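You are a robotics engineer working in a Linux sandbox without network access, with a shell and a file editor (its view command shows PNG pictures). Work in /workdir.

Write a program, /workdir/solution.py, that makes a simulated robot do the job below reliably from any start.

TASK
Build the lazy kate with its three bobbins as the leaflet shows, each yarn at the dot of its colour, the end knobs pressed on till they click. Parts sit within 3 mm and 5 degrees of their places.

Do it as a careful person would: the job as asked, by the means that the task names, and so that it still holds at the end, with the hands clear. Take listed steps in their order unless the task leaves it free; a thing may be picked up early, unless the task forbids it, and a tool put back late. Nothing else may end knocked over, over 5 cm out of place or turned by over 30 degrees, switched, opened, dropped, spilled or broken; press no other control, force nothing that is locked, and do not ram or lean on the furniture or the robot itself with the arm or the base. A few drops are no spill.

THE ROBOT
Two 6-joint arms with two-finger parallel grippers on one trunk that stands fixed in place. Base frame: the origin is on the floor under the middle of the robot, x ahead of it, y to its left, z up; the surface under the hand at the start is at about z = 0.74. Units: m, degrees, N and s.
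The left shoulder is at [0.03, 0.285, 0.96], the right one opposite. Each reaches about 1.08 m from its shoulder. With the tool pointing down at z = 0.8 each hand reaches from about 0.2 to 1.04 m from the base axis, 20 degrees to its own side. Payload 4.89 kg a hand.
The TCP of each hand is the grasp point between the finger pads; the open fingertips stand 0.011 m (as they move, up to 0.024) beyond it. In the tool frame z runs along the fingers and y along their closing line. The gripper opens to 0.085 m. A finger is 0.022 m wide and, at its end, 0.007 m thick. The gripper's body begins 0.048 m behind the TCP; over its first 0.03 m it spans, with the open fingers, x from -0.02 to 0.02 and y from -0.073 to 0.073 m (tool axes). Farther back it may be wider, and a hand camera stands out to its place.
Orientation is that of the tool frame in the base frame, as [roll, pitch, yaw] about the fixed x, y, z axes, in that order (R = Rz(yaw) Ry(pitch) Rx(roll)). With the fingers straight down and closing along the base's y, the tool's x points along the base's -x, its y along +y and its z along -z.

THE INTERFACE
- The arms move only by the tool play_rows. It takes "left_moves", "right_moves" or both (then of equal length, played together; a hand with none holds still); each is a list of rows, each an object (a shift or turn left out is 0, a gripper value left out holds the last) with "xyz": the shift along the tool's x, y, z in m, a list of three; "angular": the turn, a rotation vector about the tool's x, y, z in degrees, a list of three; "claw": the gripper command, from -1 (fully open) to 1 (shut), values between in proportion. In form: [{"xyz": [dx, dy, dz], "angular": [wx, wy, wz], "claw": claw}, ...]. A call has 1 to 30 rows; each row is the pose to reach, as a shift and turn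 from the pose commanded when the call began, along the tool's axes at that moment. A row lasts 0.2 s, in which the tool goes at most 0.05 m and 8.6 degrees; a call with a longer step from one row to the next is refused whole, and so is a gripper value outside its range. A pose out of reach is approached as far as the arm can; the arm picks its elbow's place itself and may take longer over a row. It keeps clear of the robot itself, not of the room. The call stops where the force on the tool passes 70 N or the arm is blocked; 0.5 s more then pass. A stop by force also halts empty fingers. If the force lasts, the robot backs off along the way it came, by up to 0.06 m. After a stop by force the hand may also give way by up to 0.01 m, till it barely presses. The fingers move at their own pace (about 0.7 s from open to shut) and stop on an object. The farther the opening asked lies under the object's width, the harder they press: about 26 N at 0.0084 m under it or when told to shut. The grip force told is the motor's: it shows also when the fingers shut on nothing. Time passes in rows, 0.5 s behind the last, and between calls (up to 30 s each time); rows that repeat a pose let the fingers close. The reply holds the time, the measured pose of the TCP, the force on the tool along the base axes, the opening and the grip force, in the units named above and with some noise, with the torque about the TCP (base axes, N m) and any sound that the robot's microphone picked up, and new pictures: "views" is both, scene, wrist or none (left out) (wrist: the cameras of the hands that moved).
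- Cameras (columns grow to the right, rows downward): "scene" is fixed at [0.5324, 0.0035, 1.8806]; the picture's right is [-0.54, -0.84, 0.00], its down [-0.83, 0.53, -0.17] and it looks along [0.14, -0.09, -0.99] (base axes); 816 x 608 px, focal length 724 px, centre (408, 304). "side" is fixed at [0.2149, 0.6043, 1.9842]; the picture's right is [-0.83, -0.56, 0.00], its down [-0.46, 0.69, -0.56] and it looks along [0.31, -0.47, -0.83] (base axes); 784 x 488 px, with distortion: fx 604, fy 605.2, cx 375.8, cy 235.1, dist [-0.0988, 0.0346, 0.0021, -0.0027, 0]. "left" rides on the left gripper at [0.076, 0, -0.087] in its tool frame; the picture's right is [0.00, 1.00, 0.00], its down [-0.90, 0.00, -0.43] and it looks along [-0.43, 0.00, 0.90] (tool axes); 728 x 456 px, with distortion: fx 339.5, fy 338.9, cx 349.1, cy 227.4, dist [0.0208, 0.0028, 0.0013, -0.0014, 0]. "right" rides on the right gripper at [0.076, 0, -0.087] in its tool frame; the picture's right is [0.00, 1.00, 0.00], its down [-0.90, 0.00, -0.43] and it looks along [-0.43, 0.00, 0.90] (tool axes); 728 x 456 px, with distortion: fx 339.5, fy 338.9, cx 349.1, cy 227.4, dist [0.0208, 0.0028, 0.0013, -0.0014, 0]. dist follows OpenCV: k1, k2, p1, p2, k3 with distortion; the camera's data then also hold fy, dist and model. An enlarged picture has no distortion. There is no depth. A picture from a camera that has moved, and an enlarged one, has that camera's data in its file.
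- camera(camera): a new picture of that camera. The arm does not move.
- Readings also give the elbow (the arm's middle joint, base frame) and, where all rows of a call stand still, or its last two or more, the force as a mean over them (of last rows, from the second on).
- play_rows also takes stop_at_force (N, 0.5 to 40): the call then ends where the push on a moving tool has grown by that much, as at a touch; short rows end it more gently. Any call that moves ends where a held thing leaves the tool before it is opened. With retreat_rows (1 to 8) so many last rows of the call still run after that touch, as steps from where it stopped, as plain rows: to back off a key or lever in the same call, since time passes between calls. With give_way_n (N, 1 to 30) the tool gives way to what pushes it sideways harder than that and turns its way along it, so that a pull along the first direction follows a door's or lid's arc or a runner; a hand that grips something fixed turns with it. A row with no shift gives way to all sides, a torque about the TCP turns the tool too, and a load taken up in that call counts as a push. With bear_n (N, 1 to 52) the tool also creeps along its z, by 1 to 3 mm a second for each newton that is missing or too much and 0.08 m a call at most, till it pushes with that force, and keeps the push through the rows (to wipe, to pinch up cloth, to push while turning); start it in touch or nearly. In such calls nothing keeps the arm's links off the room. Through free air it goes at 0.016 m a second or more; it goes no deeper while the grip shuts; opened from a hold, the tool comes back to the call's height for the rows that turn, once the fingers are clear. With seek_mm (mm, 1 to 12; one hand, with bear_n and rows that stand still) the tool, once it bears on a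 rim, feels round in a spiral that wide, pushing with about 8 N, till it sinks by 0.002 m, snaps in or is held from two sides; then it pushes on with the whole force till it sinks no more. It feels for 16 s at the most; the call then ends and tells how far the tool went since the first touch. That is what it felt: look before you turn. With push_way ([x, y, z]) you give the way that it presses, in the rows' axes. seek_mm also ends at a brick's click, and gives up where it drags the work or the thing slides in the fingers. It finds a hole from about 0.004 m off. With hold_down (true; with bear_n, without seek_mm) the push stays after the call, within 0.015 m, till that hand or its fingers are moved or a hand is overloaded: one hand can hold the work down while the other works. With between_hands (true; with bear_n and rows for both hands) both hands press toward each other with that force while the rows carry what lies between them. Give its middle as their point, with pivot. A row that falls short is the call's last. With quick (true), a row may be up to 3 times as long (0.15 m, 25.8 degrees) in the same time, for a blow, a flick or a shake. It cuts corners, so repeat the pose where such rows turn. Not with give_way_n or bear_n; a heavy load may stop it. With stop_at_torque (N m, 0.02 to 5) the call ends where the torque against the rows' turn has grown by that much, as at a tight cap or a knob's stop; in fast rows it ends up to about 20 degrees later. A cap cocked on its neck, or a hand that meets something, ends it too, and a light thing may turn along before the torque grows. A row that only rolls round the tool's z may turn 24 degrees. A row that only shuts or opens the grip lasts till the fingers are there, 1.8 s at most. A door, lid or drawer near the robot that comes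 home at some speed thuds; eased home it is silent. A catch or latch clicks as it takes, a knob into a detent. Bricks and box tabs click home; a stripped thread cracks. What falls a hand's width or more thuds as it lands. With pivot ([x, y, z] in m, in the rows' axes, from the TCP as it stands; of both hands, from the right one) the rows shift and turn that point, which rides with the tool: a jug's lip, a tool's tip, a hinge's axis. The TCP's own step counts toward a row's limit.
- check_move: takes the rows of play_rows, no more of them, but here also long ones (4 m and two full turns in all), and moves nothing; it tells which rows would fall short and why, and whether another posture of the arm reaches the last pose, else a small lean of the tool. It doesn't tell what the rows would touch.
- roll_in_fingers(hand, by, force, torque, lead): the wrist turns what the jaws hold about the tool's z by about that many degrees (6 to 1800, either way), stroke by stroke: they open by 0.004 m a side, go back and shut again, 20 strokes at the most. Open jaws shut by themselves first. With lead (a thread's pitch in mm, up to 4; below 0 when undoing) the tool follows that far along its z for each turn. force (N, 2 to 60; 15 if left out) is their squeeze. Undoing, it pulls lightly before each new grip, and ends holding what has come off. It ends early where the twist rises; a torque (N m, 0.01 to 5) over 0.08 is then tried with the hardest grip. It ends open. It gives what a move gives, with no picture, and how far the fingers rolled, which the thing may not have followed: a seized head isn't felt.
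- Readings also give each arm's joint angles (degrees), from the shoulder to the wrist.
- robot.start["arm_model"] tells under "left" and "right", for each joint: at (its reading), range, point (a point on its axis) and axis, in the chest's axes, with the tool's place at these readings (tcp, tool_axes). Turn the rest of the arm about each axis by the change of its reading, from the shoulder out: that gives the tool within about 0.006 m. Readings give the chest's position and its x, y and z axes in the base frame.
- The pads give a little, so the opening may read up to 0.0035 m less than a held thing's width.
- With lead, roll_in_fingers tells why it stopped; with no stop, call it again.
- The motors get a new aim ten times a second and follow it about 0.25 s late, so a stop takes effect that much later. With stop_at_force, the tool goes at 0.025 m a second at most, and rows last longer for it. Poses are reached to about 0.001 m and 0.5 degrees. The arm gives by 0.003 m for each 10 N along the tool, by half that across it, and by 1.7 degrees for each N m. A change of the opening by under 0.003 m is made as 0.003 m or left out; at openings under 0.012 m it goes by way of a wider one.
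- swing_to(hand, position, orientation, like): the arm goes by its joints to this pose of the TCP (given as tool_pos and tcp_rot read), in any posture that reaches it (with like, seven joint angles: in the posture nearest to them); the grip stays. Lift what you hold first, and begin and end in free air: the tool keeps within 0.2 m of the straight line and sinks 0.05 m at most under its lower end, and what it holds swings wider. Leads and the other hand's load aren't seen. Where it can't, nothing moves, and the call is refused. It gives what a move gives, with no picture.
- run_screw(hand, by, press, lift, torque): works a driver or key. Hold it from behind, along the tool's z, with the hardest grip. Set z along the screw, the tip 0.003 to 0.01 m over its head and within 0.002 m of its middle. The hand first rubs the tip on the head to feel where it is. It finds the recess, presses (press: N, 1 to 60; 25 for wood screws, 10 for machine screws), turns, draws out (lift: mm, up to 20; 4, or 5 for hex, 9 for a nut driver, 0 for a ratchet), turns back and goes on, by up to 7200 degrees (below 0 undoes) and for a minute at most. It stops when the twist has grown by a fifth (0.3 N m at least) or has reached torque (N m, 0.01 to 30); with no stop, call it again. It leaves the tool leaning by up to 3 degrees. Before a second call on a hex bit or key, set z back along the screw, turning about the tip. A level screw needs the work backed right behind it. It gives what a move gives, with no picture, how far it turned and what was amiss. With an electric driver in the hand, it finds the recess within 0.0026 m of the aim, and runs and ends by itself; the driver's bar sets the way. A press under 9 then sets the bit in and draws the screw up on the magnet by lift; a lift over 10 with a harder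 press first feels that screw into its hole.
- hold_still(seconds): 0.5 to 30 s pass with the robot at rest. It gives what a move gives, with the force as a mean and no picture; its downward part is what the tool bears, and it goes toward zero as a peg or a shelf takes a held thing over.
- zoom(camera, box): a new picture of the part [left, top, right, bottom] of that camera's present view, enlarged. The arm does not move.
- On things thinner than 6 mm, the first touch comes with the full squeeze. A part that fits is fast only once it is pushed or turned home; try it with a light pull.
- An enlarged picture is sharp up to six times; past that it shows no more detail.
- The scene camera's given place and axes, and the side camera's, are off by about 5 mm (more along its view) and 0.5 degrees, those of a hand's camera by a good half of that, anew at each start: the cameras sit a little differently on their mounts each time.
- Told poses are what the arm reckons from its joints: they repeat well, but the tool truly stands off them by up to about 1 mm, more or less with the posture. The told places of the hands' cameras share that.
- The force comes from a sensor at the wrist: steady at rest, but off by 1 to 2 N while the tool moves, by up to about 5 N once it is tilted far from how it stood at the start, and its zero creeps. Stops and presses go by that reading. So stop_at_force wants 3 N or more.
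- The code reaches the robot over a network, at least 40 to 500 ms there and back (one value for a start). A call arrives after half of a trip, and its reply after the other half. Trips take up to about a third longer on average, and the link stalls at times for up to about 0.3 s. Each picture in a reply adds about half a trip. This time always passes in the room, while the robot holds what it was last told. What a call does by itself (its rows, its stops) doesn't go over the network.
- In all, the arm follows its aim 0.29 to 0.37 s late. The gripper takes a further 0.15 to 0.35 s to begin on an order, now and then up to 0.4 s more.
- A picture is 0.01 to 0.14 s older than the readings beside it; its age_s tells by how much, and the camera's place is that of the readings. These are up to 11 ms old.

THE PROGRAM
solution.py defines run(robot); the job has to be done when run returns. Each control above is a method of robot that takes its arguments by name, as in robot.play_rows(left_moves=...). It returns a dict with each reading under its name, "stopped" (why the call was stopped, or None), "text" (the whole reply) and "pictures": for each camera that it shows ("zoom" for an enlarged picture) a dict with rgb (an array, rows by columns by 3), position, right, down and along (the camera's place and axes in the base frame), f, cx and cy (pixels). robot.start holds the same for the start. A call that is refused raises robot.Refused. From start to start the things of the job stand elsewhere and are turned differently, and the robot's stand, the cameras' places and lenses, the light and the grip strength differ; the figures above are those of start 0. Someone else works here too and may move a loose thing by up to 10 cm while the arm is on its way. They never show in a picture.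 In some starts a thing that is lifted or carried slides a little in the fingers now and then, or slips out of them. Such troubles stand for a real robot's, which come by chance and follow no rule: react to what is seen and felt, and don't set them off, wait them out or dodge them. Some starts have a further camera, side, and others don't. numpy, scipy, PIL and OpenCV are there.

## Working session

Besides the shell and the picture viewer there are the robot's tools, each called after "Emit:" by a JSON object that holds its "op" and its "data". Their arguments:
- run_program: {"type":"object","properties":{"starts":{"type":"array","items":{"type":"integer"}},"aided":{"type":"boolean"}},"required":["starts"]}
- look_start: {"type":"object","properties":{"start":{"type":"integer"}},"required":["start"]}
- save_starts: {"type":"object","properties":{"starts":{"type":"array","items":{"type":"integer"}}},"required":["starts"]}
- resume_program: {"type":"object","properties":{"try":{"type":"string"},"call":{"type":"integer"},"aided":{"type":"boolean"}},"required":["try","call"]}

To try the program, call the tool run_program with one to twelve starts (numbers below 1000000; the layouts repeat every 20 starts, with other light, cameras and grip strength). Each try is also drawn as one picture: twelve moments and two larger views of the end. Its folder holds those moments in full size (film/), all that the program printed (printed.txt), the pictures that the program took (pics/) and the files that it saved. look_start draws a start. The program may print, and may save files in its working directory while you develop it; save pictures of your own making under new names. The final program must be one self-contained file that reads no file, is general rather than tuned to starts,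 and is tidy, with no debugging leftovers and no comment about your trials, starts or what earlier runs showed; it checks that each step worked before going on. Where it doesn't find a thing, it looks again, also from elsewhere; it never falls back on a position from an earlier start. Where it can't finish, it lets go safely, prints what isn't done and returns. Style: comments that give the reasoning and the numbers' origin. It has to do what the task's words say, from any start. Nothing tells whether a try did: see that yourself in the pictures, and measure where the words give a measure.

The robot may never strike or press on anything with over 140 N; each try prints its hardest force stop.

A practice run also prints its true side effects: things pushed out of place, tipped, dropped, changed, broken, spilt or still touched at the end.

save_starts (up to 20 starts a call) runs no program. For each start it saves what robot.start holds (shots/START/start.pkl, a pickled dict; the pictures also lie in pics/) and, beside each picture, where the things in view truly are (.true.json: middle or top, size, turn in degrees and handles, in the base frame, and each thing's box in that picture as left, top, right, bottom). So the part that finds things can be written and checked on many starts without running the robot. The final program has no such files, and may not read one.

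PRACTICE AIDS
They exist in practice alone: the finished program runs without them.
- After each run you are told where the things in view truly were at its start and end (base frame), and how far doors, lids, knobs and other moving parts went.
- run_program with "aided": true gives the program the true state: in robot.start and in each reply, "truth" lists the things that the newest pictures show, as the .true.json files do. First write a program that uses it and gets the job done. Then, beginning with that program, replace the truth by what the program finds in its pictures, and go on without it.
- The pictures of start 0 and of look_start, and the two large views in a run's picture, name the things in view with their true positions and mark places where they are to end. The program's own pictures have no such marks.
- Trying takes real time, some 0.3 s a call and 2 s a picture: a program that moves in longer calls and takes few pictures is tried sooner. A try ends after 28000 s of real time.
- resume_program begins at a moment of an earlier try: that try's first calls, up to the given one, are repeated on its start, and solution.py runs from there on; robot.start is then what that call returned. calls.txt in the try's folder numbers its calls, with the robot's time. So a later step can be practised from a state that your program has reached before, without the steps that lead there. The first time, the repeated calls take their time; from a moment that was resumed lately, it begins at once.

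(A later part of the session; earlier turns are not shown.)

Emit:
{"op": "run_program", "data": {"starts": [100,101,102,103,104,105,106,107,108,109,110,111], "aided": true}}

```text
start 100: the program ran to its end; ended at 681 s after 376 calls; force stops 0; side effects: none; picture: runs/010_start100/film.png
truly, at the start (base frame, m): lazy kate base middle [0.648, -0.033, 0.756], turned -127.0 degrees; steel rod middle [0.648, 0.243, 0.822], turned -98.0 degrees; brake washer middle [0.67, 0.291, 0.772], turned -98.0 degrees; grooved whorl middle [0.617, -0.29, 0.759], turned -87.0 degrees; wound core middle [0.796, -0.368, 0.787], turned -87.0 degrees; bobbin flange middle [0.693, -0.262, 0.757], turned -12.0 degrees; steel rod middle [0.703, 0.235, 0.822], turned -98.0 degrees; brake washer middle [0.74, 0.281, 0.772], turned -98.0 degrees; grooved whorl middle [0.622, -0.377, 0.759], turned -87.0 degrees; wound core middle [0.863, -0.439, 0.775], turned 108.0 degrees; bobbin flange middle [0.712, -0.358, 0.757], turned 138.0 degrees; steel rod middle [0.757, 0.227, 0.822], turned -98.0 degrees; brake washer middle [0.809, 0.271, 0.772], turned -98.0 degrees; grooved whorl middle [0.626, -0.464, 0.759], turned -87.0 degrees; wound core middle [0.769, -0.256, 0.787], turned -138.0 degrees; bobbin flange middle [0.702, -0.475, 0.757], turned -77.0 degrees
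truly, at the end (base frame, m): lazy kate base middle [0.648, -0.033, 0.756], turned -127.0 degrees; steel rod middle [0.71, 0.039, 0.827], turned -95.0 degrees; brake washer middle [0.596, -0.112, 0.777], turned -107.0 degrees; grooved whorl middle [0.654, -0.037, 0.789], turned -86.0 degrees; wound core middle [0.711, 0.039, 0.831], turned -87.0 degrees; bobbin flange middle [0.711, 0.039, 0.871], turned -12.0 degrees; steel rod middle [0.596, -0.112, 0.827], turned -98.0 degrees; grooved whorl middle [0.711, 0.04, 0.789], turned -85.0 degrees; wound core middle [0.653, -0.037, 0.831], turned 108.0 degrees; bobbin flange middle [0.653, -0.037, 0.871], turned 137.0 degrees; steel rod middle [0.653, -0.036, 0.827], turned -97.0 degrees; grooved whorl middle [0.596, -0.112, 0.789], turned -84.0 degrees; wound core middle [0.596, -0.112, 0.831], turned -136.0 degrees; bobbin flange middle [0.596, -0.112, 0.871], turned -76.0 degrees; top rail middle [0.653, -0.036, 0.884], turned 53.0 degrees; end knob middle [0.71, 0.039, 0.902], turned -99.0 degrees
Setback: the blue core is not where it was
Setback: the bar did not go in
The lazy kate is built.

start 101: the program ran to its end; ended at 350 s after 231 calls; force stops 0; side effects: none; picture: runs/010_start101/film.png
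truly, at the start (base frame, m): lazy kate base middle [0.636, 0.096, 0.756], turned -157.0 degrees; steel rod middle [0.588, 0.288, 0.822], turned -74.0 degrees; brake washer middle [0.589, 0.341, 0.772], turned -74.0 degrees; grooved whorl middle [0.573, -0.178, 0.759], turned -90.0 degrees; wound core middle [0.742, -0.245, 0.787], turned 14.0 degrees; bobbin flange middle [0.656, -0.148, 0.757], turned -81.0 degrees; steel rod middle [0.641, 0.302, 0.822], turned -74.0 degrees; brake washer middle [0.656, 0.36, 0.772], turned -74.0 degrees; grooved whorl middle [0.573, -0.265, 0.759], turned -90.0 degrees; wound core middle [0.847, -0.326, 0.761], turned 94.0 degrees; bobbin flange middle [0.66, -0.265, 0.757], turned -90.0 degrees; steel rod middle [0.694, 0.317, 0.822], turned -74.0 degrees; brake washer middle [0.724, 0.378, 0.772], turned -74.0 degrees; grooved whorl middle [0.551, -0.341, 0.759], turned -19.0 degrees; wound core middle [0.747, -0.178, 0.787], turned -90.0 degrees; bobbin flange middle [0.66, -0.352, 0.757], turned -90.0 degrees
truly, at the end (base frame, m): lazy kate base middle [0.636, 0.096, 0.756], turned -157.0 degrees; steel rod middle [0.639, 0.091, 0.827], turned -75.0 degrees; brake washer middle [0.726, 0.128, 0.777], turned -67.0 degrees; grooved whorl middle [0.726, 0.128, 0.789], turned 178.0 degrees; wound core middle [0.726, 0.128, 0.831], turned -7.0 degrees; bobbin flange middle [0.656, -0.148, 0.757], turned -81.0 degrees; steel rod middle [0.726, 0.128, 0.827], turned -75.0 degrees; brake washer middle [0.551, 0.053, 0.777], turned -53.0 degrees; grooved whorl middle [0.639, 0.091, 0.789], turned -104.0 degrees; wound core middle [0.739, -0.3, 0.772], turned 90.0 degrees; bobbin flange middle [0.66, -0.265, 0.757], turned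 -90.0 degrees; steel rod middle [0.551, 0.053, 0.827], turned -75.0 degrees; brake washer middle [0.639, 0.091, 0.777], turned -59.0 degrees; grooved whorl middle [0.551, 0.053, 0.789], turned -8.0 degrees; wound core middle [0.551, 0.053, 0.831], turned -89.0 degrees; bobbin flange middle [0.66, -0.352, 0.757], turned -90.0 degrees
Setback: the whorl is not where it was
Setback: the right arm did not arrive: None
Setback: the right arm did not arrive: None
Not done: 2 attempts failed [('blue core', 2), ('red core', 0), ('rod', 0), ('rod', 1), ('rod', 2), ('washer', 0), ('washer', 1), ('washer', 2), ('whorl', 0), ('whorl', 1), ('whorl', 2)]

start 102: the program ran to its end; ended at 557 s after 356 calls; force stops 0; side effects: none; picture: runs/010_start102/film.png
truly, at the start (base frame, m): lazy kate base middle [0.662, -0.046, 0.756], turned 170.0 degrees; steel rod middle [0.62, 0.207, 0.822], turned -92.0 degrees; brake washer middle [0.636, 0.258, 0.772], turned -92.0 degrees; grooved whorl middle [0.619, -0.282, 0.759], turned -87.0 degrees; wound core middle [0.791, -0.336, 0.787], turned 74.0 degrees; bobbin flange middle [0.723, -0.248, 0.757], turned -75.0 degrees; steel rod middle [0.675, 0.206, 0.822], turned -92.0 degrees; brake washer middle [0.706, 0.256, 0.772], turned -92.0 degrees; grooved whorl middle [0.623, -0.369, 0.759], turned -87.0 degrees; wound core middle [0.827, -0.473, 0.787], turned -133.0 degrees; bobbin flange middle [0.71, -0.365, 0.757], turned -87.0 degrees; steel rod middle [0.729, 0.204, 0.822], turned -92.0 degrees; brake washer middle [0.776, 0.254, 0.772], turned -92.0 degrees; grooved whorl middle [0.594, -0.461, 0.759], turned 125.0 degrees; wound core middle [0.792, -0.274, 0.787], turned -87.0 degrees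; bobbin flange middle [0.719, -0.475, 0.757], turned 153.0 degrees
truly, at the end (base frame, m): lazy kate base middle [0.662, -0.046, 0.756], turned 170.0 degrees; steel rod middle [0.567, -0.035, 0.827], turned -91.0 degrees; brake washer middle [0.661, -0.052, 0.777], turned -90.0 degrees; grooved whorl middle [0.567, -0.035, 0.789], turned -85.0 degrees; wound core middle [0.754, -0.069, 0.831], turned 114.0 degrees; bobbin flange middle [0.754, -0.069, 0.871], turned -75.0 degrees; steel rod middle [0.661, -0.052, 0.827], turned -91.0 degrees; brake washer middle [0.567, -0.035, 0.777], turned -94.0 degrees; grooved whorl middle [0.661, -0.052, 0.789], turned -85.0 degrees; wound core middle [0.661, -0.052, 0.831], turned -134.0 degrees; bobbin flange middle [0.661, -0.052, 0.871], turned -88.0 degrees; steel rod middle [0.754, -0.069, 0.827], turned -92.0 degrees; brake washer middle [0.754, -0.068, 0.777], turned -62.0 degrees; grooved whorl middle [0.754, -0.069, 0.789], turned 129.0 degrees; wound core middle [0.567, -0.035, 0.831], turned -87.0 degrees; bobbin flange middle [0.567, -0.035, 0.871], turned 153.0 degrees
The lazy kate is built.

start 103: the program ran to its end; ended at 125 s after 72 calls; force stops 0; side effects: kate rod is still touched; picture: runs/010_start103/film.png
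truly, at the start (base frame, m): lazy kate base middle [0.645, 0.006, 0.756], turned -143.0 degrees; steel rod middle [0.563, 0.208, 0.822], turned -89.0 degrees; brake washer middle [0.577, 0.26, 0.772], turned -89.0 degrees; grooved whorl middle [0.577, -0.198, 0.759], turned -138.0 degrees; wound core middle [0.74, -0.302, 0.787], turned -147.0 degrees; bobbin flange middle [0.66, -0.228, 0.757], turned -90.0 degrees; steel rod middle [0.618, 0.209, 0.822], turned -89.0 degrees; brake washer middle [0.647, 0.261, 0.772], turned -89.0 degrees; grooved whorl middle [0.573, -0.315, 0.759], turned -90.0 degrees; wound core middle [0.842, -0.367, 0.775], turned 3.0 degrees; bobbin flange middle [0.66, -0.315, 0.757], turned -90.0 degrees; steel rod middle [0.673, 0.21, 0.822], turned -89.0 degrees; brake washer middle [0.717, 0.262, 0.772], turned -89.0 degrees; grooved whorl middle [0.551, -0.431, 0.759], turned -33.0 degrees; wound core middle [0.748, -0.198, 0.787], turned 52.0 degrees; bobbin flange middle [0.66, -0.402, 0.757], turned -90.0 degrees
truly, at the end (base frame, m): lazy kate base middle [0.645, 0.006, 0.756], turned -143.0 degrees; steel rod middle [0.642, 0.001, 0.849], turned -89.0 degrees; brake washer middle [0.577, 0.26, 0.772], turned -89.0 degrees; grooved whorl middle [0.577, -0.198, 0.759], turned -138.0 degrees; wound core middle [0.74, -0.302, 0.787], turned -147.0 degrees; bobbin flange middle [0.66, -0.228, 0.757], turned -90.0 degrees; steel rod middle [0.725, 0.058, 0.827], turned -88.0 degrees; brake washer middle [0.647, 0.261, 0.772], turned -89.0 degrees; grooved whorl middle [0.573, -0.315, 0.759], turned -90.0 degrees; wound core middle [0.842, -0.367, 0.775], turned 3.0 degrees; bobbin flange middle [0.66, -0.315, 0.757], turned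 -90.0 degrees; steel rod middle [0.673, 0.21, 0.822], turned -89.0 degrees; brake washer middle [0.717, 0.262, 0.772], turned -89.0 degrees; grooved whorl middle [0.551, -0.431, 0.759], turned -33.0 degrees; wound core middle [0.748, -0.198, 0.787], turned 52.0 degrees; bobbin flange middle [0.66, -0.402, 0.757], turned -90.0 degrees
Setback: the rod did not go in
Setback: the rod did not go in
Not done: 2 attempts failed [('rod', 0)]

start 104: the program ran to its end; ended at 553 s after 367 calls; force stops 0; side effects: none; picture: runs/010_start104/film.png
truly, at the start (base frame, m): lazy kate base middle [0.645, 0.035, 0.756], turned 25.0 degrees; steel rod middle [0.588, 0.259, 0.822], turned -74.0 degrees; brake washer middle [0.588, 0.312, 0.772], turned -74.0 degrees; grooved whorl middle [0.573, -0.178, 0.759], turned -90.0 degrees; wound core middle [0.747, -0.265, 0.787], turned -90.0 degrees; bobbin flange middle [0.672, -0.164, 0.757], turned 60.0 degrees; steel rod middle [0.64, 0.274, 0.822], turned -74.0 degrees; brake washer middle [0.655, 0.331, 0.772], turned -74.0 degrees; grooved whorl middle [0.573, -0.265, 0.759], turned -90.0 degrees; wound core middle [0.783, -0.389, 0.787], turned 173.0 degrees; bobbin flange middle [0.66, -0.265, 0.757], turned -90.0 degrees; steel rod middle [0.693, 0.289, 0.822], turned -74.0 degrees; brake washer middle [0.723, 0.351, 0.772], turned -74.0 degrees; grooved whorl middle [0.584, -0.361, 0.759], turned 16.0 degrees; wound core middle [0.747, -0.178, 0.787], turned -90.0 degrees; bobbin flange middle [0.673, -0.375, 0.757], turned 12.0 degrees
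truly, at the end (base frame, m): lazy kate base middle [0.645, 0.035, 0.756], turned 25.0 degrees; steel rod middle [0.642, 0.04, 0.827], turned -75.0 degrees; brake washer middle [0.642, 0.041, 0.777], turned -62.0 degrees; grooved whorl middle [0.556, 0.001, 0.789], turned -89.0 degrees; wound core middle [0.556, 0.001, 0.831], turned -88.0 degrees; bobbin flange middle [0.556, 0.001, 0.871], turned 60.0 degrees; steel rod middle [0.556, 0.001, 0.827], turned -76.0 degrees; brake washer middle [0.556, 0.001, 0.777], turned -62.0 degrees; grooved whorl middle [0.643, 0.04, 0.789], turned -79.0 degrees; wound core middle [0.643, 0.04, 0.831], turned 173.0 degrees; bobbin flange middle [0.643, 0.04, 0.871], turned -90.0 degrees; steel rod middle [0.729, 0.08, 0.827], turned -75.0 degrees; brake washer middle [0.729, 0.08, 0.777], turned -64.0 degrees; grooved whorl middle [0.729, 0.08, 0.789], turned 11.0 degrees; wound core middle [0.729, 0.08, 0.831], turned -120.0 degrees; bobbin flange middle [0.729, 0.08, 0.871], turned 15.0 degrees
Setback: the red core is not where it was
The lazy kate is built.

start 105: the program ran to its end; ended at 591 s after 358 calls; force stops 0; side effects: none; picture: runs/010_start105/film.png
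truly, at the start (base frame, m): lazy kate base middle [0.66, 0.03, 0.756], turned -39.0 degrees; steel rod middle [0.625, 0.254, 0.822], turned -85.0 degrees; brake washer middle [0.635, 0.306, 0.772], turned -85.0 degrees; grooved whorl middle [0.616, -0.19, 0.759], turned -88.0 degrees; wound core middle [0.803, -0.33, 0.787], turned -53.0 degrees; bobbin flange middle [0.72, -0.174, 0.757], turned -3.0 degrees; steel rod middle [0.679, 0.259, 0.822], turned -85.0 degrees; brake washer middle [0.704, 0.313, 0.772], turned -85.0 degrees; grooved whorl middle [0.62, -0.277, 0.759], turned -88.0 degrees; wound core middle [0.891, -0.323, 0.775], turned 74.0 degrees; bobbin flange middle [0.707, -0.25, 0.757], turned -83.0 degrees; steel rod middle [0.734, 0.264, 0.822], turned -85.0 degrees; brake washer middle [0.774, 0.319, 0.772], turned -85.0 degrees; grooved whorl middle [0.624, -0.383, 0.759], turned 121.0 degrees; wound core middle [0.79, -0.183, 0.787], turned -88.0 degrees; bobbin flange middle [0.71, -0.36, 0.757], turned -88.0 degrees
truly, at the end (base frame, m): lazy kate base middle [0.66, 0.03, 0.756], turned -39.0 degrees; steel rod middle [0.664, 0.035, 0.827], turned -84.0 degrees; brake washer middle [0.59, 0.095, 0.777], turned -79.0 degrees; grooved whorl middle [0.738, -0.025, 0.789], turned -85.0 degrees; wound core middle [0.59, 0.095, 0.831], turned -53.0 degrees; bobbin flange middle [0.59, 0.095, 0.871], turned -22.0 degrees; steel rod middle [0.59, 0.095, 0.827], turned -84.0 degrees; brake washer middle [0.664, 0.035, 0.777], turned -80.0 degrees; grooved whorl middle [0.59, 0.095, 0.789], turned -85.0 degrees; wound core middle [0.664, 0.035, 0.831], turned 75.0 degrees; bobbin flange middle [0.664, 0.035, 0.871], turned -82.0 degrees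; steel rod middle [0.738, -0.025, 0.827], turned -85.0 degrees; brake washer middle [0.737, -0.025, 0.777], turned -84.0 degrees; grooved whorl middle [0.664, 0.035, 0.789], turned 122.0 degrees; wound core middle [0.738, -0.025, 0.831], turned -87.0 degrees; bobbin flange middle [0.738, -0.025, 0.871], turned -87.0 degrees
The lazy kate is built.

start 106: the program ran to its end; ended at 780 s after 394 calls; force stops 0; side effects: none; picture: runs/010_start106/film.png
truly, at the start (base frame, m): lazy kate base middle [0.742, -0.006, 0.756], turned -10.0 degrees; steel rod middle [0.668, 0.227, 0.822], turned -75.0 degrees; brake washer middle [0.669, 0.28, 0.772], turned -75.0 degrees; grooved whorl middle [0.674, -0.202, 0.759], turned -93.0 degrees; wound core middle [0.879, -0.351, 0.787], turned -76.0 degrees; bobbin flange middle [0.761, -0.222, 0.757], turned -93.0 degrees; steel rod middle [0.721, 0.241, 0.822], turned -75.0 degrees; brake washer middle [0.737, 0.298, 0.772], turned -75.0 degrees; grooved whorl middle [0.669, -0.289, 0.759], turned -93.0 degrees; wound core middle [0.94, -0.417, 0.76], turned 91.0 degrees; bobbin flange middle [0.756, -0.293, 0.757], turned -93.0 degrees; steel rod middle [0.774, 0.255, 0.822], turned -75.0 degrees; brake washer middle [0.805, 0.316, 0.772], turned -75.0 degrees; grooved whorl middle [0.632, -0.378, 0.759], turned -24.0 degrees; wound core middle [0.847, -0.211, 0.787], turned -93.0 degrees; bobbin flange middle [0.795, -0.417, 0.757], turned -26.0 degrees
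truly, at the end (base frame, m): lazy kate base middle [0.742, -0.006, 0.756], turned -10.0 degrees; steel rod middle [0.65, 0.017, 0.827], turned -75.0 degrees; brake washer middle [0.65, 0.017, 0.777], turned -66.0 degrees; grooved whorl middle [0.65, 0.017, 0.789], turned -95.0 degrees; wound core middle [0.65, 0.017, 0.831], turned -43.0 degrees; bobbin flange middle [0.65, 0.016, 0.871], turned -135.0 degrees; steel rod middle [0.837, -0.016, 0.827], turned -75.0 degrees; brake washer middle [0.743, 0.0, 0.777], turned -63.0 degrees; grooved whorl middle [0.744, 0.0, 0.789], turned -96.0 degrees; wound core middle [0.743, 0.0, 0.831], turned 105.0 degrees; bobbin flange middle [0.744, 0.0, 0.871], turned -93.0 degrees; steel rod middle [0.743, 0.0, 0.827], turned -75.0 degrees; brake washer middle [0.837, -0.017, 0.777], turned -67.0 degrees; grooved whorl middle [0.837, -0.017, 0.789], turned -108.0 degrees; wound core middle [0.837, -0.016, 0.831], turned -93.0 degrees; bobbin flange middle [0.837, -0.016, 0.871], turned -116.0 degrees
Setback: the red core is not where it was
The lazy kate is built.

start 107: the program ran to its end; ended at 626 s after 397 calls; force stops 0; side effects: none; picture: runs/010_start107/film.png
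truly, at the start (base frame, m): lazy kate base middle [0.628, -0.019, 0.756], turned 5.0 degrees; steel rod middle [0.525, 0.217, 0.822], turned -97.0 degrees; brake washer middle [0.546, 0.266, 0.772], turned -97.0 degrees; grooved whorl middle [0.578, -0.192, 0.759], turned -16.0 degrees; wound core middle [0.747, -0.315, 0.787], turned -90.0 degrees; bobbin flange middle [0.66, -0.228, 0.757], turned -90.0 degrees; steel rod middle [0.579, 0.21, 0.822], turned -97.0 degrees; brake washer middle [0.615, 0.257, 0.772], turned -97.0 degrees; grooved whorl middle [0.57, -0.281, 0.759], turned -27.0 degrees; wound core middle [0.821, -0.399, 0.775], turned 17.0 degrees; bobbin flange middle [0.672, -0.328, 0.757], turned -134.0 degrees; steel rod middle [0.634, 0.203, 0.822], turned -97.0 degrees; brake washer middle [0.685, 0.248, 0.772], turned -97.0 degrees; grooved whorl middle [0.535, -0.396, 0.759], turned -119.0 degrees; wound core middle [0.728, -0.232, 0.787], turned -5.0 degrees; bobbin flange middle [0.664, -0.434, 0.757], turned 47.0 degrees
truly, at the end (base frame, m): lazy kate base middle [0.628, -0.019, 0.756], turned 5.0 degrees; steel rod middle [0.533, -0.021, 0.827], turned -97.0 degrees; brake washer middle [0.722, -0.005, 0.777], turned -95.0 degrees; grooved whorl middle [0.723, -0.005, 0.789], turned -15.0 degrees; wound core middle [0.534, -0.021, 0.831], turned -90.0 degrees; bobbin flange middle [0.723, -0.005, 0.871], turned -95.0 degrees; steel rod middle [0.723, -0.005, 0.827], turned -102.0 degrees; brake washer middle [0.533, -0.021, 0.777], turned -105.0 degrees; grooved whorl middle [0.533, -0.021, 0.789], turned -26.0 degrees; wound core middle [0.628, -0.013, 0.831], turned 17.0 degrees; bobbin flange middle [0.628, -0.013, 0.871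], turned -134.0 degrees; steel rod middle [0.628, -0.013, 0.827], turned -97.0 degrees; brake washer middle [0.628, -0.013, 0.777], turned -110.0 degrees; grooved whorl middle [0.628, -0.013, 0.789], turned -117.0 degrees; wound core middle [0.723, -0.005, 0.831], turned -135.0 degrees; bobbin flange middle [0.534, -0.021, 0.871], turned 45.0 degrees
Setback: the blue core has left the fingers
The lazy kate is built.

start 108: the program ran to its end; ended at 122 s after 73 calls; force stops 0; side effects: kate rod is still touched; picture: runs/010_start108/film.png
truly, at the start (base frame, m): lazy kate base middle [0.74, -0.061, 0.756], turned 106.0 degrees; steel rod middle [0.705, 0.152, 0.822], turned -88.0 degrees; brake washer middle [0.718, 0.203, 0.772], turned -88.0 degrees; grooved whorl middle [0.673, -0.278, 0.759], turned -90.0 degrees; wound core middle [0.847, -0.365, 0.787], turned -90.0 degrees; bobbin flange middle [0.76, -0.278, 0.757], turned -90.0 degrees; steel rod middle [0.76, 0.154, 0.822], turned -88.0 degrees; brake washer middle [0.788, 0.206, 0.772], turned -88.0 degrees; grooved whorl middle [0.673, -0.365, 0.759], turned -90.0 degrees; wound core middle [0.95, -0.447, 0.761], turned -94.0 degrees; bobbin flange middle [0.76, -0.365, 0.757], turned -90.0 degrees; steel rod middle [0.815, 0.156, 0.822], turned -88.0 degrees; brake washer middle [0.858, 0.209, 0.772], turned -88.0 degrees; grooved whorl middle [0.673, -0.452, 0.759], turned -90.0 degrees; wound core middle [0.83, -0.271, 0.787], turned 50.0 degrees; bobbin flange middle [0.776, -0.48, 0.757], turned 63.0 degrees
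truly, at the end (base frame, m): lazy kate base middle [0.74, -0.061, 0.756], turned 106.0 degrees; steel rod middle [0.727, -0.062, 0.849], turned -88.0 degrees; brake washer middle [0.718, 0.203, 0.772], turned -88.0 degrees; grooved whorl middle [0.673, -0.278, 0.759], turned -90.0 degrees; wound core middle [0.847, -0.365, 0.787], turned -90.0 degrees; bobbin flange middle [0.76, -0.278, 0.757], turned -90.0 degrees; steel rod middle [0.76, -0.154, 0.827], turned -88.0 degrees; brake washer middle [0.788, 0.206, 0.772], turned -88.0 degrees; grooved whorl middle [0.673, -0.365, 0.759], turned -90.0 degrees; wound core middle [0.95, -0.447, 0.761], turned -94.0 degrees; bobbin flange middle [0.76, -0.365, 0.757], turned -90.0 degrees; steel rod middle [0.815, 0.156, 0.822], turned -88.0 degrees; brake washer middle [0.858, 0.209, 0.772], turned -88.0 degrees; grooved whorl middle [0.673, -0.452, 0.759], turned -90.0 degrees; wound core middle [0.83, -0.271, 0.787], turned 50.0 degrees; bobbin flange middle [0.776, -0.48, 0.757], turned 63.0 degrees
Setback: the rod did not go in
Setback: the rod did not go in
Not done: 2 attempts failed [('rod', 0)]

start 109: the program ran to its end; ended at 563 s after 381 calls; force stops 0; side effects: none; picture: runs/010_start109/film.png
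truly, at the start (base frame, m): lazy kate base middle [0.674, -0.031, 0.756], turned 156.0 degrees; steel rod middle [0.651, 0.197, 0.822], turned -81.0 degrees; brake washer middle [0.658, 0.249, 0.772], turned -81.0 degrees; grooved whorl middle [0.628, -0.277, 0.759], turned -91.0 degrees; wound core middle [0.785, -0.351, 0.787], turned 115.0 degrees; bobbin flange middle [0.715, -0.278, 0.757], turned -91.0 degrees; steel rod middle [0.705, 0.205, 0.822], turned -81.0 degrees; brake washer middle [0.727, 0.26, 0.772], turned -81.0 degrees; grooved whorl middle [0.627, -0.364, 0.759], turned -91.0 degrees; wound core middle [0.831, -0.48, 0.787], turned -35.0 degrees; bobbin flange middle [0.714, -0.365, 0.757], turned -91.0 degrees; steel rod middle [0.76, 0.214, 0.822], turned -81.0 degrees; brake washer middle [0.796, 0.271, 0.772], turned -81.0 degrees; grooved whorl middle [0.585, -0.474, 0.759], turned -178.0 degrees; wound core middle [0.765, -0.178, 0.761], turned 3.0 degrees; bobbin flange middle [0.713, -0.452, 0.757], turned -91.0 degrees
truly, at the end (base frame, m): lazy kate base middle [0.674, -0.031, 0.756], turned 156.0 degrees; steel rod middle [0.585, 0.003, 0.827], turned -81.0 degrees; brake washer middle [0.671, -0.036, 0.777], turned -65.0 degrees; grooved whorl middle [0.585, 0.003, 0.789], turned -91.0 degrees; wound core middle [0.758, -0.075, 0.831], turned 115.0 degrees; bobbin flange middle [0.758, -0.075, 0.871], turned -91.0 degrees; steel rod middle [0.758, -0.075, 0.827], turned -81.0 degrees; brake washer middle [0.758, -0.076, 0.777], turned -14.0 degrees; grooved whorl middle [0.758, -0.075, 0.789], turned -91.0 degrees; wound core middle [0.671, -0.036, 0.831], turned -35.0 degrees; bobbin flange middle [0.672, -0.036, 0.871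], turned -91.0 degrees; steel rod middle [0.671, -0.036, 0.827], turned -81.0 degrees; brake washer middle [0.585, 0.003, 0.777], turned -69.0 degrees; grooved whorl middle [0.671, -0.036, 0.789], turned -170.0 degrees; wound core middle [0.585, 0.003, 0.831], turned -74.0 degrees; bobbin flange middle [0.585, 0.003, 0.871], turned -90.0 degrees
The lazy kate is built.

start 110: the program ran to its end; ended at 544 s after 300 calls; force stops 0; side effects: kate rail is still touched; picture: runs/010_start110/film.png
truly, at the start (base frame, m): lazy kate base middle [0.683, 0.108, 0.756], turned 155.0 degrees; steel rod middle [0.623, 0.298, 0.822], turned -79.0 degrees; brake washer middle [0.627, 0.35, 0.772], turned -79.0 degrees; grooved whorl middle [0.614, -0.137, 0.759], turned 134.0 degrees; wound core middle [0.797, -0.265, 0.787], turned -90.0 degrees; bobbin flange middle [0.71, -0.178, 0.757], turned -90.0 degrees; steel rod middle [0.677, 0.308, 0.822], turned -79.0 degrees; brake washer middle [0.696, 0.364, 0.772], turned -79.0 degrees; grooved whorl middle [0.623, -0.265, 0.759], turned -90.0 degrees; wound core middle [0.822, -0.374, 0.787], turned -128.0 degrees; bobbin flange middle [0.71, -0.265, 0.757], turned -90.0 degrees; steel rod middle [0.731, 0.319, 0.822], turned -79.0 degrees; brake washer middle [0.765, 0.378, 0.772], turned -79.0 degrees; grooved whorl middle [0.595, -0.346, 0.759], turned -29.0 degrees; wound core middle [0.797, -0.15, 0.787], turned -15.0 degrees; bobbin flange middle [0.71, -0.352, 0.757], turned -90.0 degrees
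truly, at the end (base frame, m): lazy kate base middle [0.683, 0.108, 0.756], turned 155.0 degrees; steel rod middle [0.594, 0.142, 0.827], turned -84.0 degrees; brake washer middle [0.594, 0.142, 0.777], turned -66.0 degrees; grooved whorl middle [0.594, 0.142, 0.789], turned 142.0 degrees; wound core middle [0.767, 0.063, 0.831], turned -150.0 degrees; bobbin flange middle [0.768, 0.063, 0.871], turned -150.0 degrees; steel rod middle [0.681, 0.102, 0.827], turned -79.0 degrees; grooved whorl middle [0.681, 0.102, 0.789], turned -80.0 degrees; wound core middle [0.68, 0.102, 0.831], turned -128.0 degrees; bobbin flange middle [0.681, 0.102, 0.871], turned -75.0 degrees; steel rod middle [0.767, 0.063, 0.827], turned -79.0 degrees; brake washer middle [0.681, 0.102, 0.777], turned -70.0 degrees; grooved whorl middle [0.767, 0.063, 0.789], turned -104.0 degrees; wound core middle [0.594, 0.142, 0.831], turned -15.0 degrees; bobbin flange middle [0.595, 0.142, 0.871], turned -90.0 degrees; top rail middle [0.711, 0.101, 1.083], turned 40.0 degrees
Setback: the flange has left the fingers
Setback: the bar did not go in
Setback: the base is not where it was
Not done: 2 attempts failed [('blue core', 2), ('flange', 0), ('flange', 1), ('flange', 2), ('red core', 0), ('rod', 0), ('rod', 1), ('rod', 2), ('washer', 0), ('washer', 1), ('washer', 2), ('whorl', 0), ('whorl', 1), ('whorl', 2), ('yellow core', 1)]

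start 111: the program ran to its end; ended at 684 s after 364 calls; force stops 0; side effects: none; picture: runs/010_start111/film.png
truly, at the start (base frame, m): lazy kate base middle [0.706, -0.095, 0.756], turned -85.0 degrees; steel rod middle [0.647, 0.152, 0.822], turned -93.0 degrees; brake washer middle [0.665, 0.202, 0.772], turned -93.0 degrees; grooved whorl middle [0.623, -0.328, 0.759], turned -90.0 degrees; wound core middle [0.797, -0.415, 0.787], turned -90.0 degrees; bobbin flange middle [0.71, -0.328, 0.757], turned -90.0 degrees; steel rod middle [0.702, 0.149, 0.822], turned -93.0 degrees; brake washer middle [0.735, 0.198, 0.772], turned -93.0 degrees; grooved whorl middle [0.623, -0.415, 0.759], turned -90.0 degrees; wound core middle [0.887, -0.478, 0.775], turned 32.0 degrees; bobbin flange middle [0.71, -0.415, 0.757], turned -90.0 degrees; steel rod middle [0.757, 0.146, 0.822], turned -93.0 degrees; brake washer middle [0.805, 0.194, 0.772], turned -93.0 degrees; grooved whorl middle [0.623, -0.502, 0.759], turned -90.0 degrees; wound core middle [0.785, -0.355, 0.787], turned 79.0 degrees; bobbin flange middle [0.71, -0.502, 0.757], turned -90.0 degrees
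truly, at the end (base frame, m): lazy kate base middle [0.706, -0.095, 0.756], turned -85.0 degrees; steel rod middle [0.721, -0.189, 0.827], turned -94.0 degrees; brake washer middle [0.721, -0.189, 0.777], turned -94.0 degrees; grooved whorl middle [0.712, -0.094, 0.789], turned -89.0 degrees; wound core middle [0.703, 0.001, 0.831], turned -60.0 degrees; bobbin flange middle [0.703, 0.001, 0.871], turned -90.0 degrees; steel rod middle [0.712, -0.094, 0.827], turned -93.0 degrees; brake washer middle [0.712, -0.094, 0.777], turned -95.0 degrees; grooved whorl middle [0.721, -0.189, 0.789], turned -89.0 degrees; wound core middle [0.712, -0.094, 0.831], turned 32.0 degrees; bobbin flange middle [0.712, -0.094, 0.871], turned -90.0 degrees; steel rod middle [0.703, 0.001, 0.827], turned -94.0 degrees; brake washer middle [0.703, 0.001, 0.777], turned -101.0 degrees; grooved whorl middle [0.703, 0.001, 0.789], turned -89.0 degrees; wound core middle [0.721, -0.189, 0.831], turned 79.0 degrees; bobbin flange middle [0.721, -0.189, 0.871], turned -90.0 degrees
The lazy kate is built.
```

```bash
cd /workdir; for s in 100 101 102 103 104 105 106 107 108 109 110 111; do echo "START $s"; grep TRUTH runs/010_start$s/log.txt | python -c "
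import sys,re
out=[]
for l in sys.stdin:
    n=[float(x) for x in re.findall(r'-?\d+\.?\d*',l)]
    if max(abs(x) for x in n[:3])>2 or n[3]>1: out.append(l.strip()[6:])
print('   ',' | '.join(out))"; done
```

```text
START 100
    brake washer d [-1.   0.8 -2.1] tilt 1 | grooved whorl d [ 1.1 -0.6 -2.2] tilt 0 | bobbin flange d [ 1.2  0.6 -2.6] tilt 0 | top rail d [-1.4 -0.7 -1.7] tilt 3
START 101
    
START 102
    brake washer d [-0.5  0.5 -2.4] tilt 1 | bobbin flange d [-0.4 -0.  -1.2] tilt 3
START 103
    steel rod d [7.4 0.3 0.6] tilt 0 | steel rod d [ 7.2 -0.2 -7.2] tilt 0
START 104
    
START 105
    brake washer d [ 1.   0.8 -2.3] tilt 1
START 106
    brake washer d [-0.9  0.5 -2.3] tilt 0
START 107
    steel rod d [-1.3  0.3 15.4] tilt 0
START 108
    steel rod d [ 6.  -0.  -0.3] tilt 0 | steel rod d [ 6.8  1.1 -6.8] tilt 0
START 109
    wound core d [ 0.8 -0.4  2.1] tilt 0 | wound core d [ 0.6 -0.4  2.3] tilt 0 | bobbin flange d [ 1.5 -0.4  2.1] tilt 0 | bobbin flange d [ 0.4 -0.7  2.1] tilt 0
START 110
    wound core d [-0.1 -0.5  5.6] tilt 1
START 111
    brake washer d [ 0.5  0.6 -2.9] tilt 0 | brake washer d [ 0.3  0.9 -2.3] tilt 1
```

View /workdir/runs/010_start100/film.png

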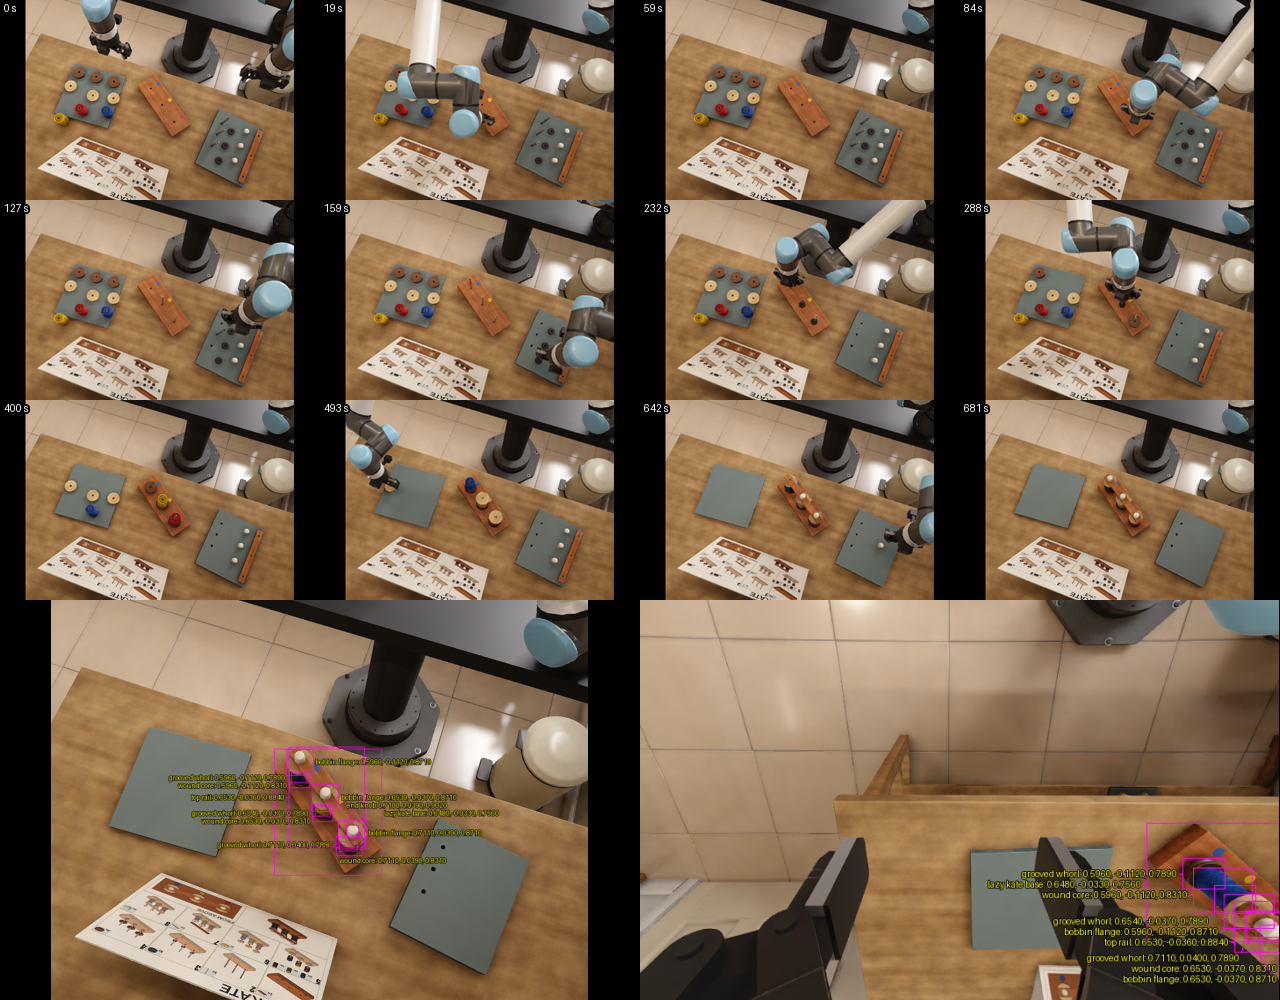

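```bash
cd /workdir && F='cut -c1-175'; for s in 100 110; do echo START $s; awk '/== add \[.bar/{p=1} /== add \[.knob/{p=0} p' runs/010_start$s/log.txt | grep -v -E "options|look " | $F; done
```

```text
START 100
== add ['bar', 1]
   r 515.7 fly [ 0.33 -0.55  1.12] e [0.8 0.  1.1] [-0.1 -0.   0.2] F [-0.1, 0.7, -0.8] w 0.0683 {'opening': None} 
   l 519.4 fly [0.748  0.3932 0.9532] e [0.1 0.1 0. ] [-0.1 -0.1  0.2] F [0.5, -0.8, 0.8] w 0.0384 {'opening': np.float64(0.038000000000000006)} 
    fit locate 0.77 [0.7444 0.3954 0.7791] d [-11.4   3.7  27.6] lean [ 0.2 -0. ] n34 0.6s
   l 522.8 hover_over [0.7444 0.3954 0.8136] e [-0.1  1.   0.8] [-0.1 -0.4 -0.1] F [-0.3, -0.9, 0.4] w 0.0384  
    fit locate 0.70 [0.7444 0.3954 0.779 ] d [-7.4  1.3 27.5] lean [0.2 0. ] n34 0.2s
   l 525.9 pick [0.7444 0.3954 0.7926] e [ 0.7 -0.1 -0.1] [-0.1 -0.4 -0.1] F [0.2, -1.4, 0.8] w 0.0384 {'stop_at_force': 8} 
   l 527.7 pick [0.7447 0.3954 0.7926] e [ 0.5  0.  -0.3] [ 0.3  0.4 -0.1] F [0.4, -0.9, 1.4] w 0.0258 {'opening': 0} 
    pick [ 0.8 -0.  13.3] [0.3 0. ]
   l 533.3 fly [ 0.6344 -0.0023  0.9578] e [0.5 0.1 0.7] [-0.2 -0.1  0.4] F [0.2, -1.2, -0.2] w 0.0258 {'opening': None} 
    fit gauge 0.59 [ 0.6341 -0.0025  0.9451] d [-0.3  0.4 -0.1] lean [-0.1  0.3] n1 0.0s
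    fit gauge 0.37 [0.6369 0.0006 0.9394] d [ 2.5  3.5 -5.9] lean [0.1 0.5] n37 0.1s
    gauge [ 0.7  0.5 13.4] [0.2 0.1]
    fit sight_tip 0.41 [ 0.6508 -0.0368  0.9025] d [-1.7 -0.6 -0. ] lean [ 0.  -0.1] n1 0.1s
   l 536.3 lower [ 0.6516 -0.0365  0.9399] e [0.5 0.  0.2] [0.1 0.1 0.2] F [0.1, -1.3, 0.2] w 0.0258  
   l 537.6 line_up [ 0.6515 -0.0365  0.938 ] e [ 0.7  0.  -0.4] [ 0.2  0.1 -0.2] F [0.4, -0.9, 1.0] w 0.0258  
   l 539.0 line_up [ 0.6514 -0.0365  0.9358] e [-0.1 -0.5  0.5] [-0.1 -0.   0.1] F [0.7, -1.1, -0.1] w 0.0258  
   l 540.5 line_up [ 0.6516 -0.0364  0.934 ] e [ 0.5  0.  -0.2] [-0.2  0.   0.1] F [0.4, -0.9, -0.3] w 0.0258  
   l 542.0 line_up [ 0.6515 -0.0365  0.9319] e [-0.4 -0.3 -0.2] [-0.2  0.   0.2] F [0.5, -1.6, 0.0] w 0.0258  
   l 545.2 lower [ 0.6513 -0.0366  0.899 ] e [ 1.   0.1 20.1] [-0.3  0.3  0.1] F [0.3, -1.1, -0.4] w 0.0258 {'stop_at_force': 7} ["stopped in row 12 (left hand): the force on 
!! lower the bar did not go in
!! add the bar did not go in
   l 548.0 fly [ 0.6825 -0.0362  1.1015] e [-1.9 -1.2  0.7] [ 0.3 -0.2 -0.4] F [0.3, -0.5, -0.2] w 0.0258 {'opening': None} 
    fit sight_base 0.52 [ 0.6515 -0.0357  0.7715] d [-1.   0.5 -0. ] lean [ 0. -0.] n3 0.1s
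    look_round base [ 0.647 -0.032  0.755] 1.00 | rod [0.71  0.039 0.826] 1.00 | rod [ 0.651 -0.036  0.826] 1.00 | rod [ 0.593 -0.111  0.826] 1.00 | washer [0.71  0.039 0.776]
== add ['bar', 1]
   l 552.1 fly [ 0.6339 -0.0022  0.9579] e [-0.5 -0.3  0.8] [ 0.4 -0.1 -0.1] F [0.6, -0.9, 0.4] w 0.0258 {'opening': None} 
    TRUTH top rail d [-1.4 -0.7 -1.7] tilt 3
    fit gauge 0.56 [ 0.6327 -0.0022  0.9458] d [0.1 0.5 0.5] lean [0.5 0.4] n1 0.0s
    fit gauge 0.59 [ 0.6342 -0.0005  0.9429] d [ 1.6  2.2 -2.4] lean [1.4 1.6] n37 0.1s
    gauge [ 0.2  0.7 12.9] [-0.9  0. ]
    fit sight_tip 0.43 [ 0.6509 -0.0366  0.9025] d [-0.5 -0.8 -0. ] lean [-0.2 -0.2] n1 0.0s
   l 555.2 lower [ 0.6515 -0.037   0.9393] e [-0.2  0.   0.5] [ 0.4 -0.2 -0.2] F [0.1, -1.7, 0.4] w 0.0258  
   l 560.0 lower [ 0.6514 -0.037   0.8981] e [ 0.3 -0.2  3.8] [ 0.4 -0.7 -0. ] F [0.5, -0.8, 6.6] w 0.0258 {'stop_at_force': 7} 
    lower depth 25.4 of 29.0 off [-0.5 -0.1]
   l 563.1 release [ 0.6515 -0.0371  0.9532] e [-0.4  0.5 -1.4] [ 0.1  0.  -0. ] F [0.6, -0.6, 0.4] w 0.0381 {'opening': np.float64(0.038000000000000006)} 
   l 565.7 fly [ 0.6515 -0.0357  1.0032] e [-0.3  0.6 -0.2] [-0.2 -0.   0.1] F [0.2, -1.2, 0.4] w 0.0381 {'opening': None} 
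    fit confirm 0.41 [ 0.6514 -0.0362  0.8885] d [-0.1 -0.5 -1. ] lean [-0.1 -0.3] n1 0.0s
START 110
== add ['bar', 1]
   r 513.3 fly [ 0.33 -0.55  1.12] e [-0.7  1.   0.3] [0.1 0.  0. ] F [0.7, 0.2, 0.3] w 0.0679 {'opening': None} 
   l 516.6 fly [0.6656 0.4729 0.9531] e [-0.6 -0.3 -0. ] [0.  0.3 0.1] F [-1.6, -0.8, 0.5] w 0.0382 {'opening': np.float64(0.038000000000000006)} 
    fit locate 0.79 [0.6649 0.4724 0.7791] d [-8.7 -2.4 27.7] lean [0.3 0. ] n34 0.6s
   l 520.0 hover_over [0.6649 0.4724 0.8136] e [-0.  -0.5  0.4] [0.1 0.2 0.1] F [-1.5, -1.1, 0.7] w 0.0382  
    fit locate 0.67 [0.6649 0.4723 0.7789] d [-7.9 -1.7 27.5] lean [ 0.2 -0. ] n34 0.2s
   l 523.1 pick [0.6649 0.4723 0.7925] e [-0.2  0.1 -0.1] [-0.3 -0.4  0. ] F [-0.2, -2.0, 1.6] w 0.0382 {'stop_at_force': 8} 
   l 524.9 pick [0.6648 0.4724 0.7925] e [-0.1  0.   0.1] [-0.1 -0.2  0. ] F [-0.6, -1.7, 1.2] w 0.0261 {'opening': 0} 
    pick [-0.1 -0.  13.7] [-0.3 -0. ]
   l 530.0 fly [0.7087 0.1252 0.9581] e [-0.2 -0.8 -0.3] [ 0.2  0.2 -0.1] F [-1.0, -1.5, 0.8] w 0.0261 {'opening': None} 
    fit gauge 0.52 [0.7083 0.1247 0.9438] d [-0.2  0.3 -0.3] lean [ 0.3 -0.4] n1 0.0s
    fit gauge 0.52 [0.7084 0.1247 0.9438] d [-0.2  0.3 -0.4] lean [ 0.4 -0.4] n37 0.1s
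    gauge [ 0.3  0.2 14. ] [-0.5 -0.1]
    fit sight_tip 0.41 [0.6803 0.1011 0.9024] d [ 0.1  1.1 -0. ] lean [ 0.1 -0. ] n1 0.0s
   l 533.1 lower [0.6804 0.1009 0.9404] e [-0.5 -0.2 -0.9] [ 0.  -0.2 -0.2] F [-0.5, -1.4, 0.8] w 0.0261  
   l 534.5 line_up [0.6805 0.1009 0.938 ] e [-0.1 -0.1  0.8] [ 0.  -0.2 -0.3] F [-1.3, -1.5, 0.4] w 0.0261  
   l 537.8 lower [0.6805 0.1009 0.8989] e [ 0.1 -0.1 21.1] [-0.1 -0.3 -0.2] F [-1.1, -1.0, 1.8] w 0.0261 {'stop_at_force': 7} ["stopped in row 13 (left hand): the force on the
!! lower the bar did not go in
!! add the bar did not go in
   l 542.0 fly [0.7102 0.0999 1.1014] e [1.2 0.7 0.1] [-0.2  0.4 -0. ] F [-1.7, -0.8, -0.5] w 0.0261 {'opening': None} 
    fit sight_base 0.19 [0.6922 0.0947 0.7714] d [12.  -5.2  0. ] lean [-0.  0.] n3 0.1s
!! look_round the base is not where it was
```

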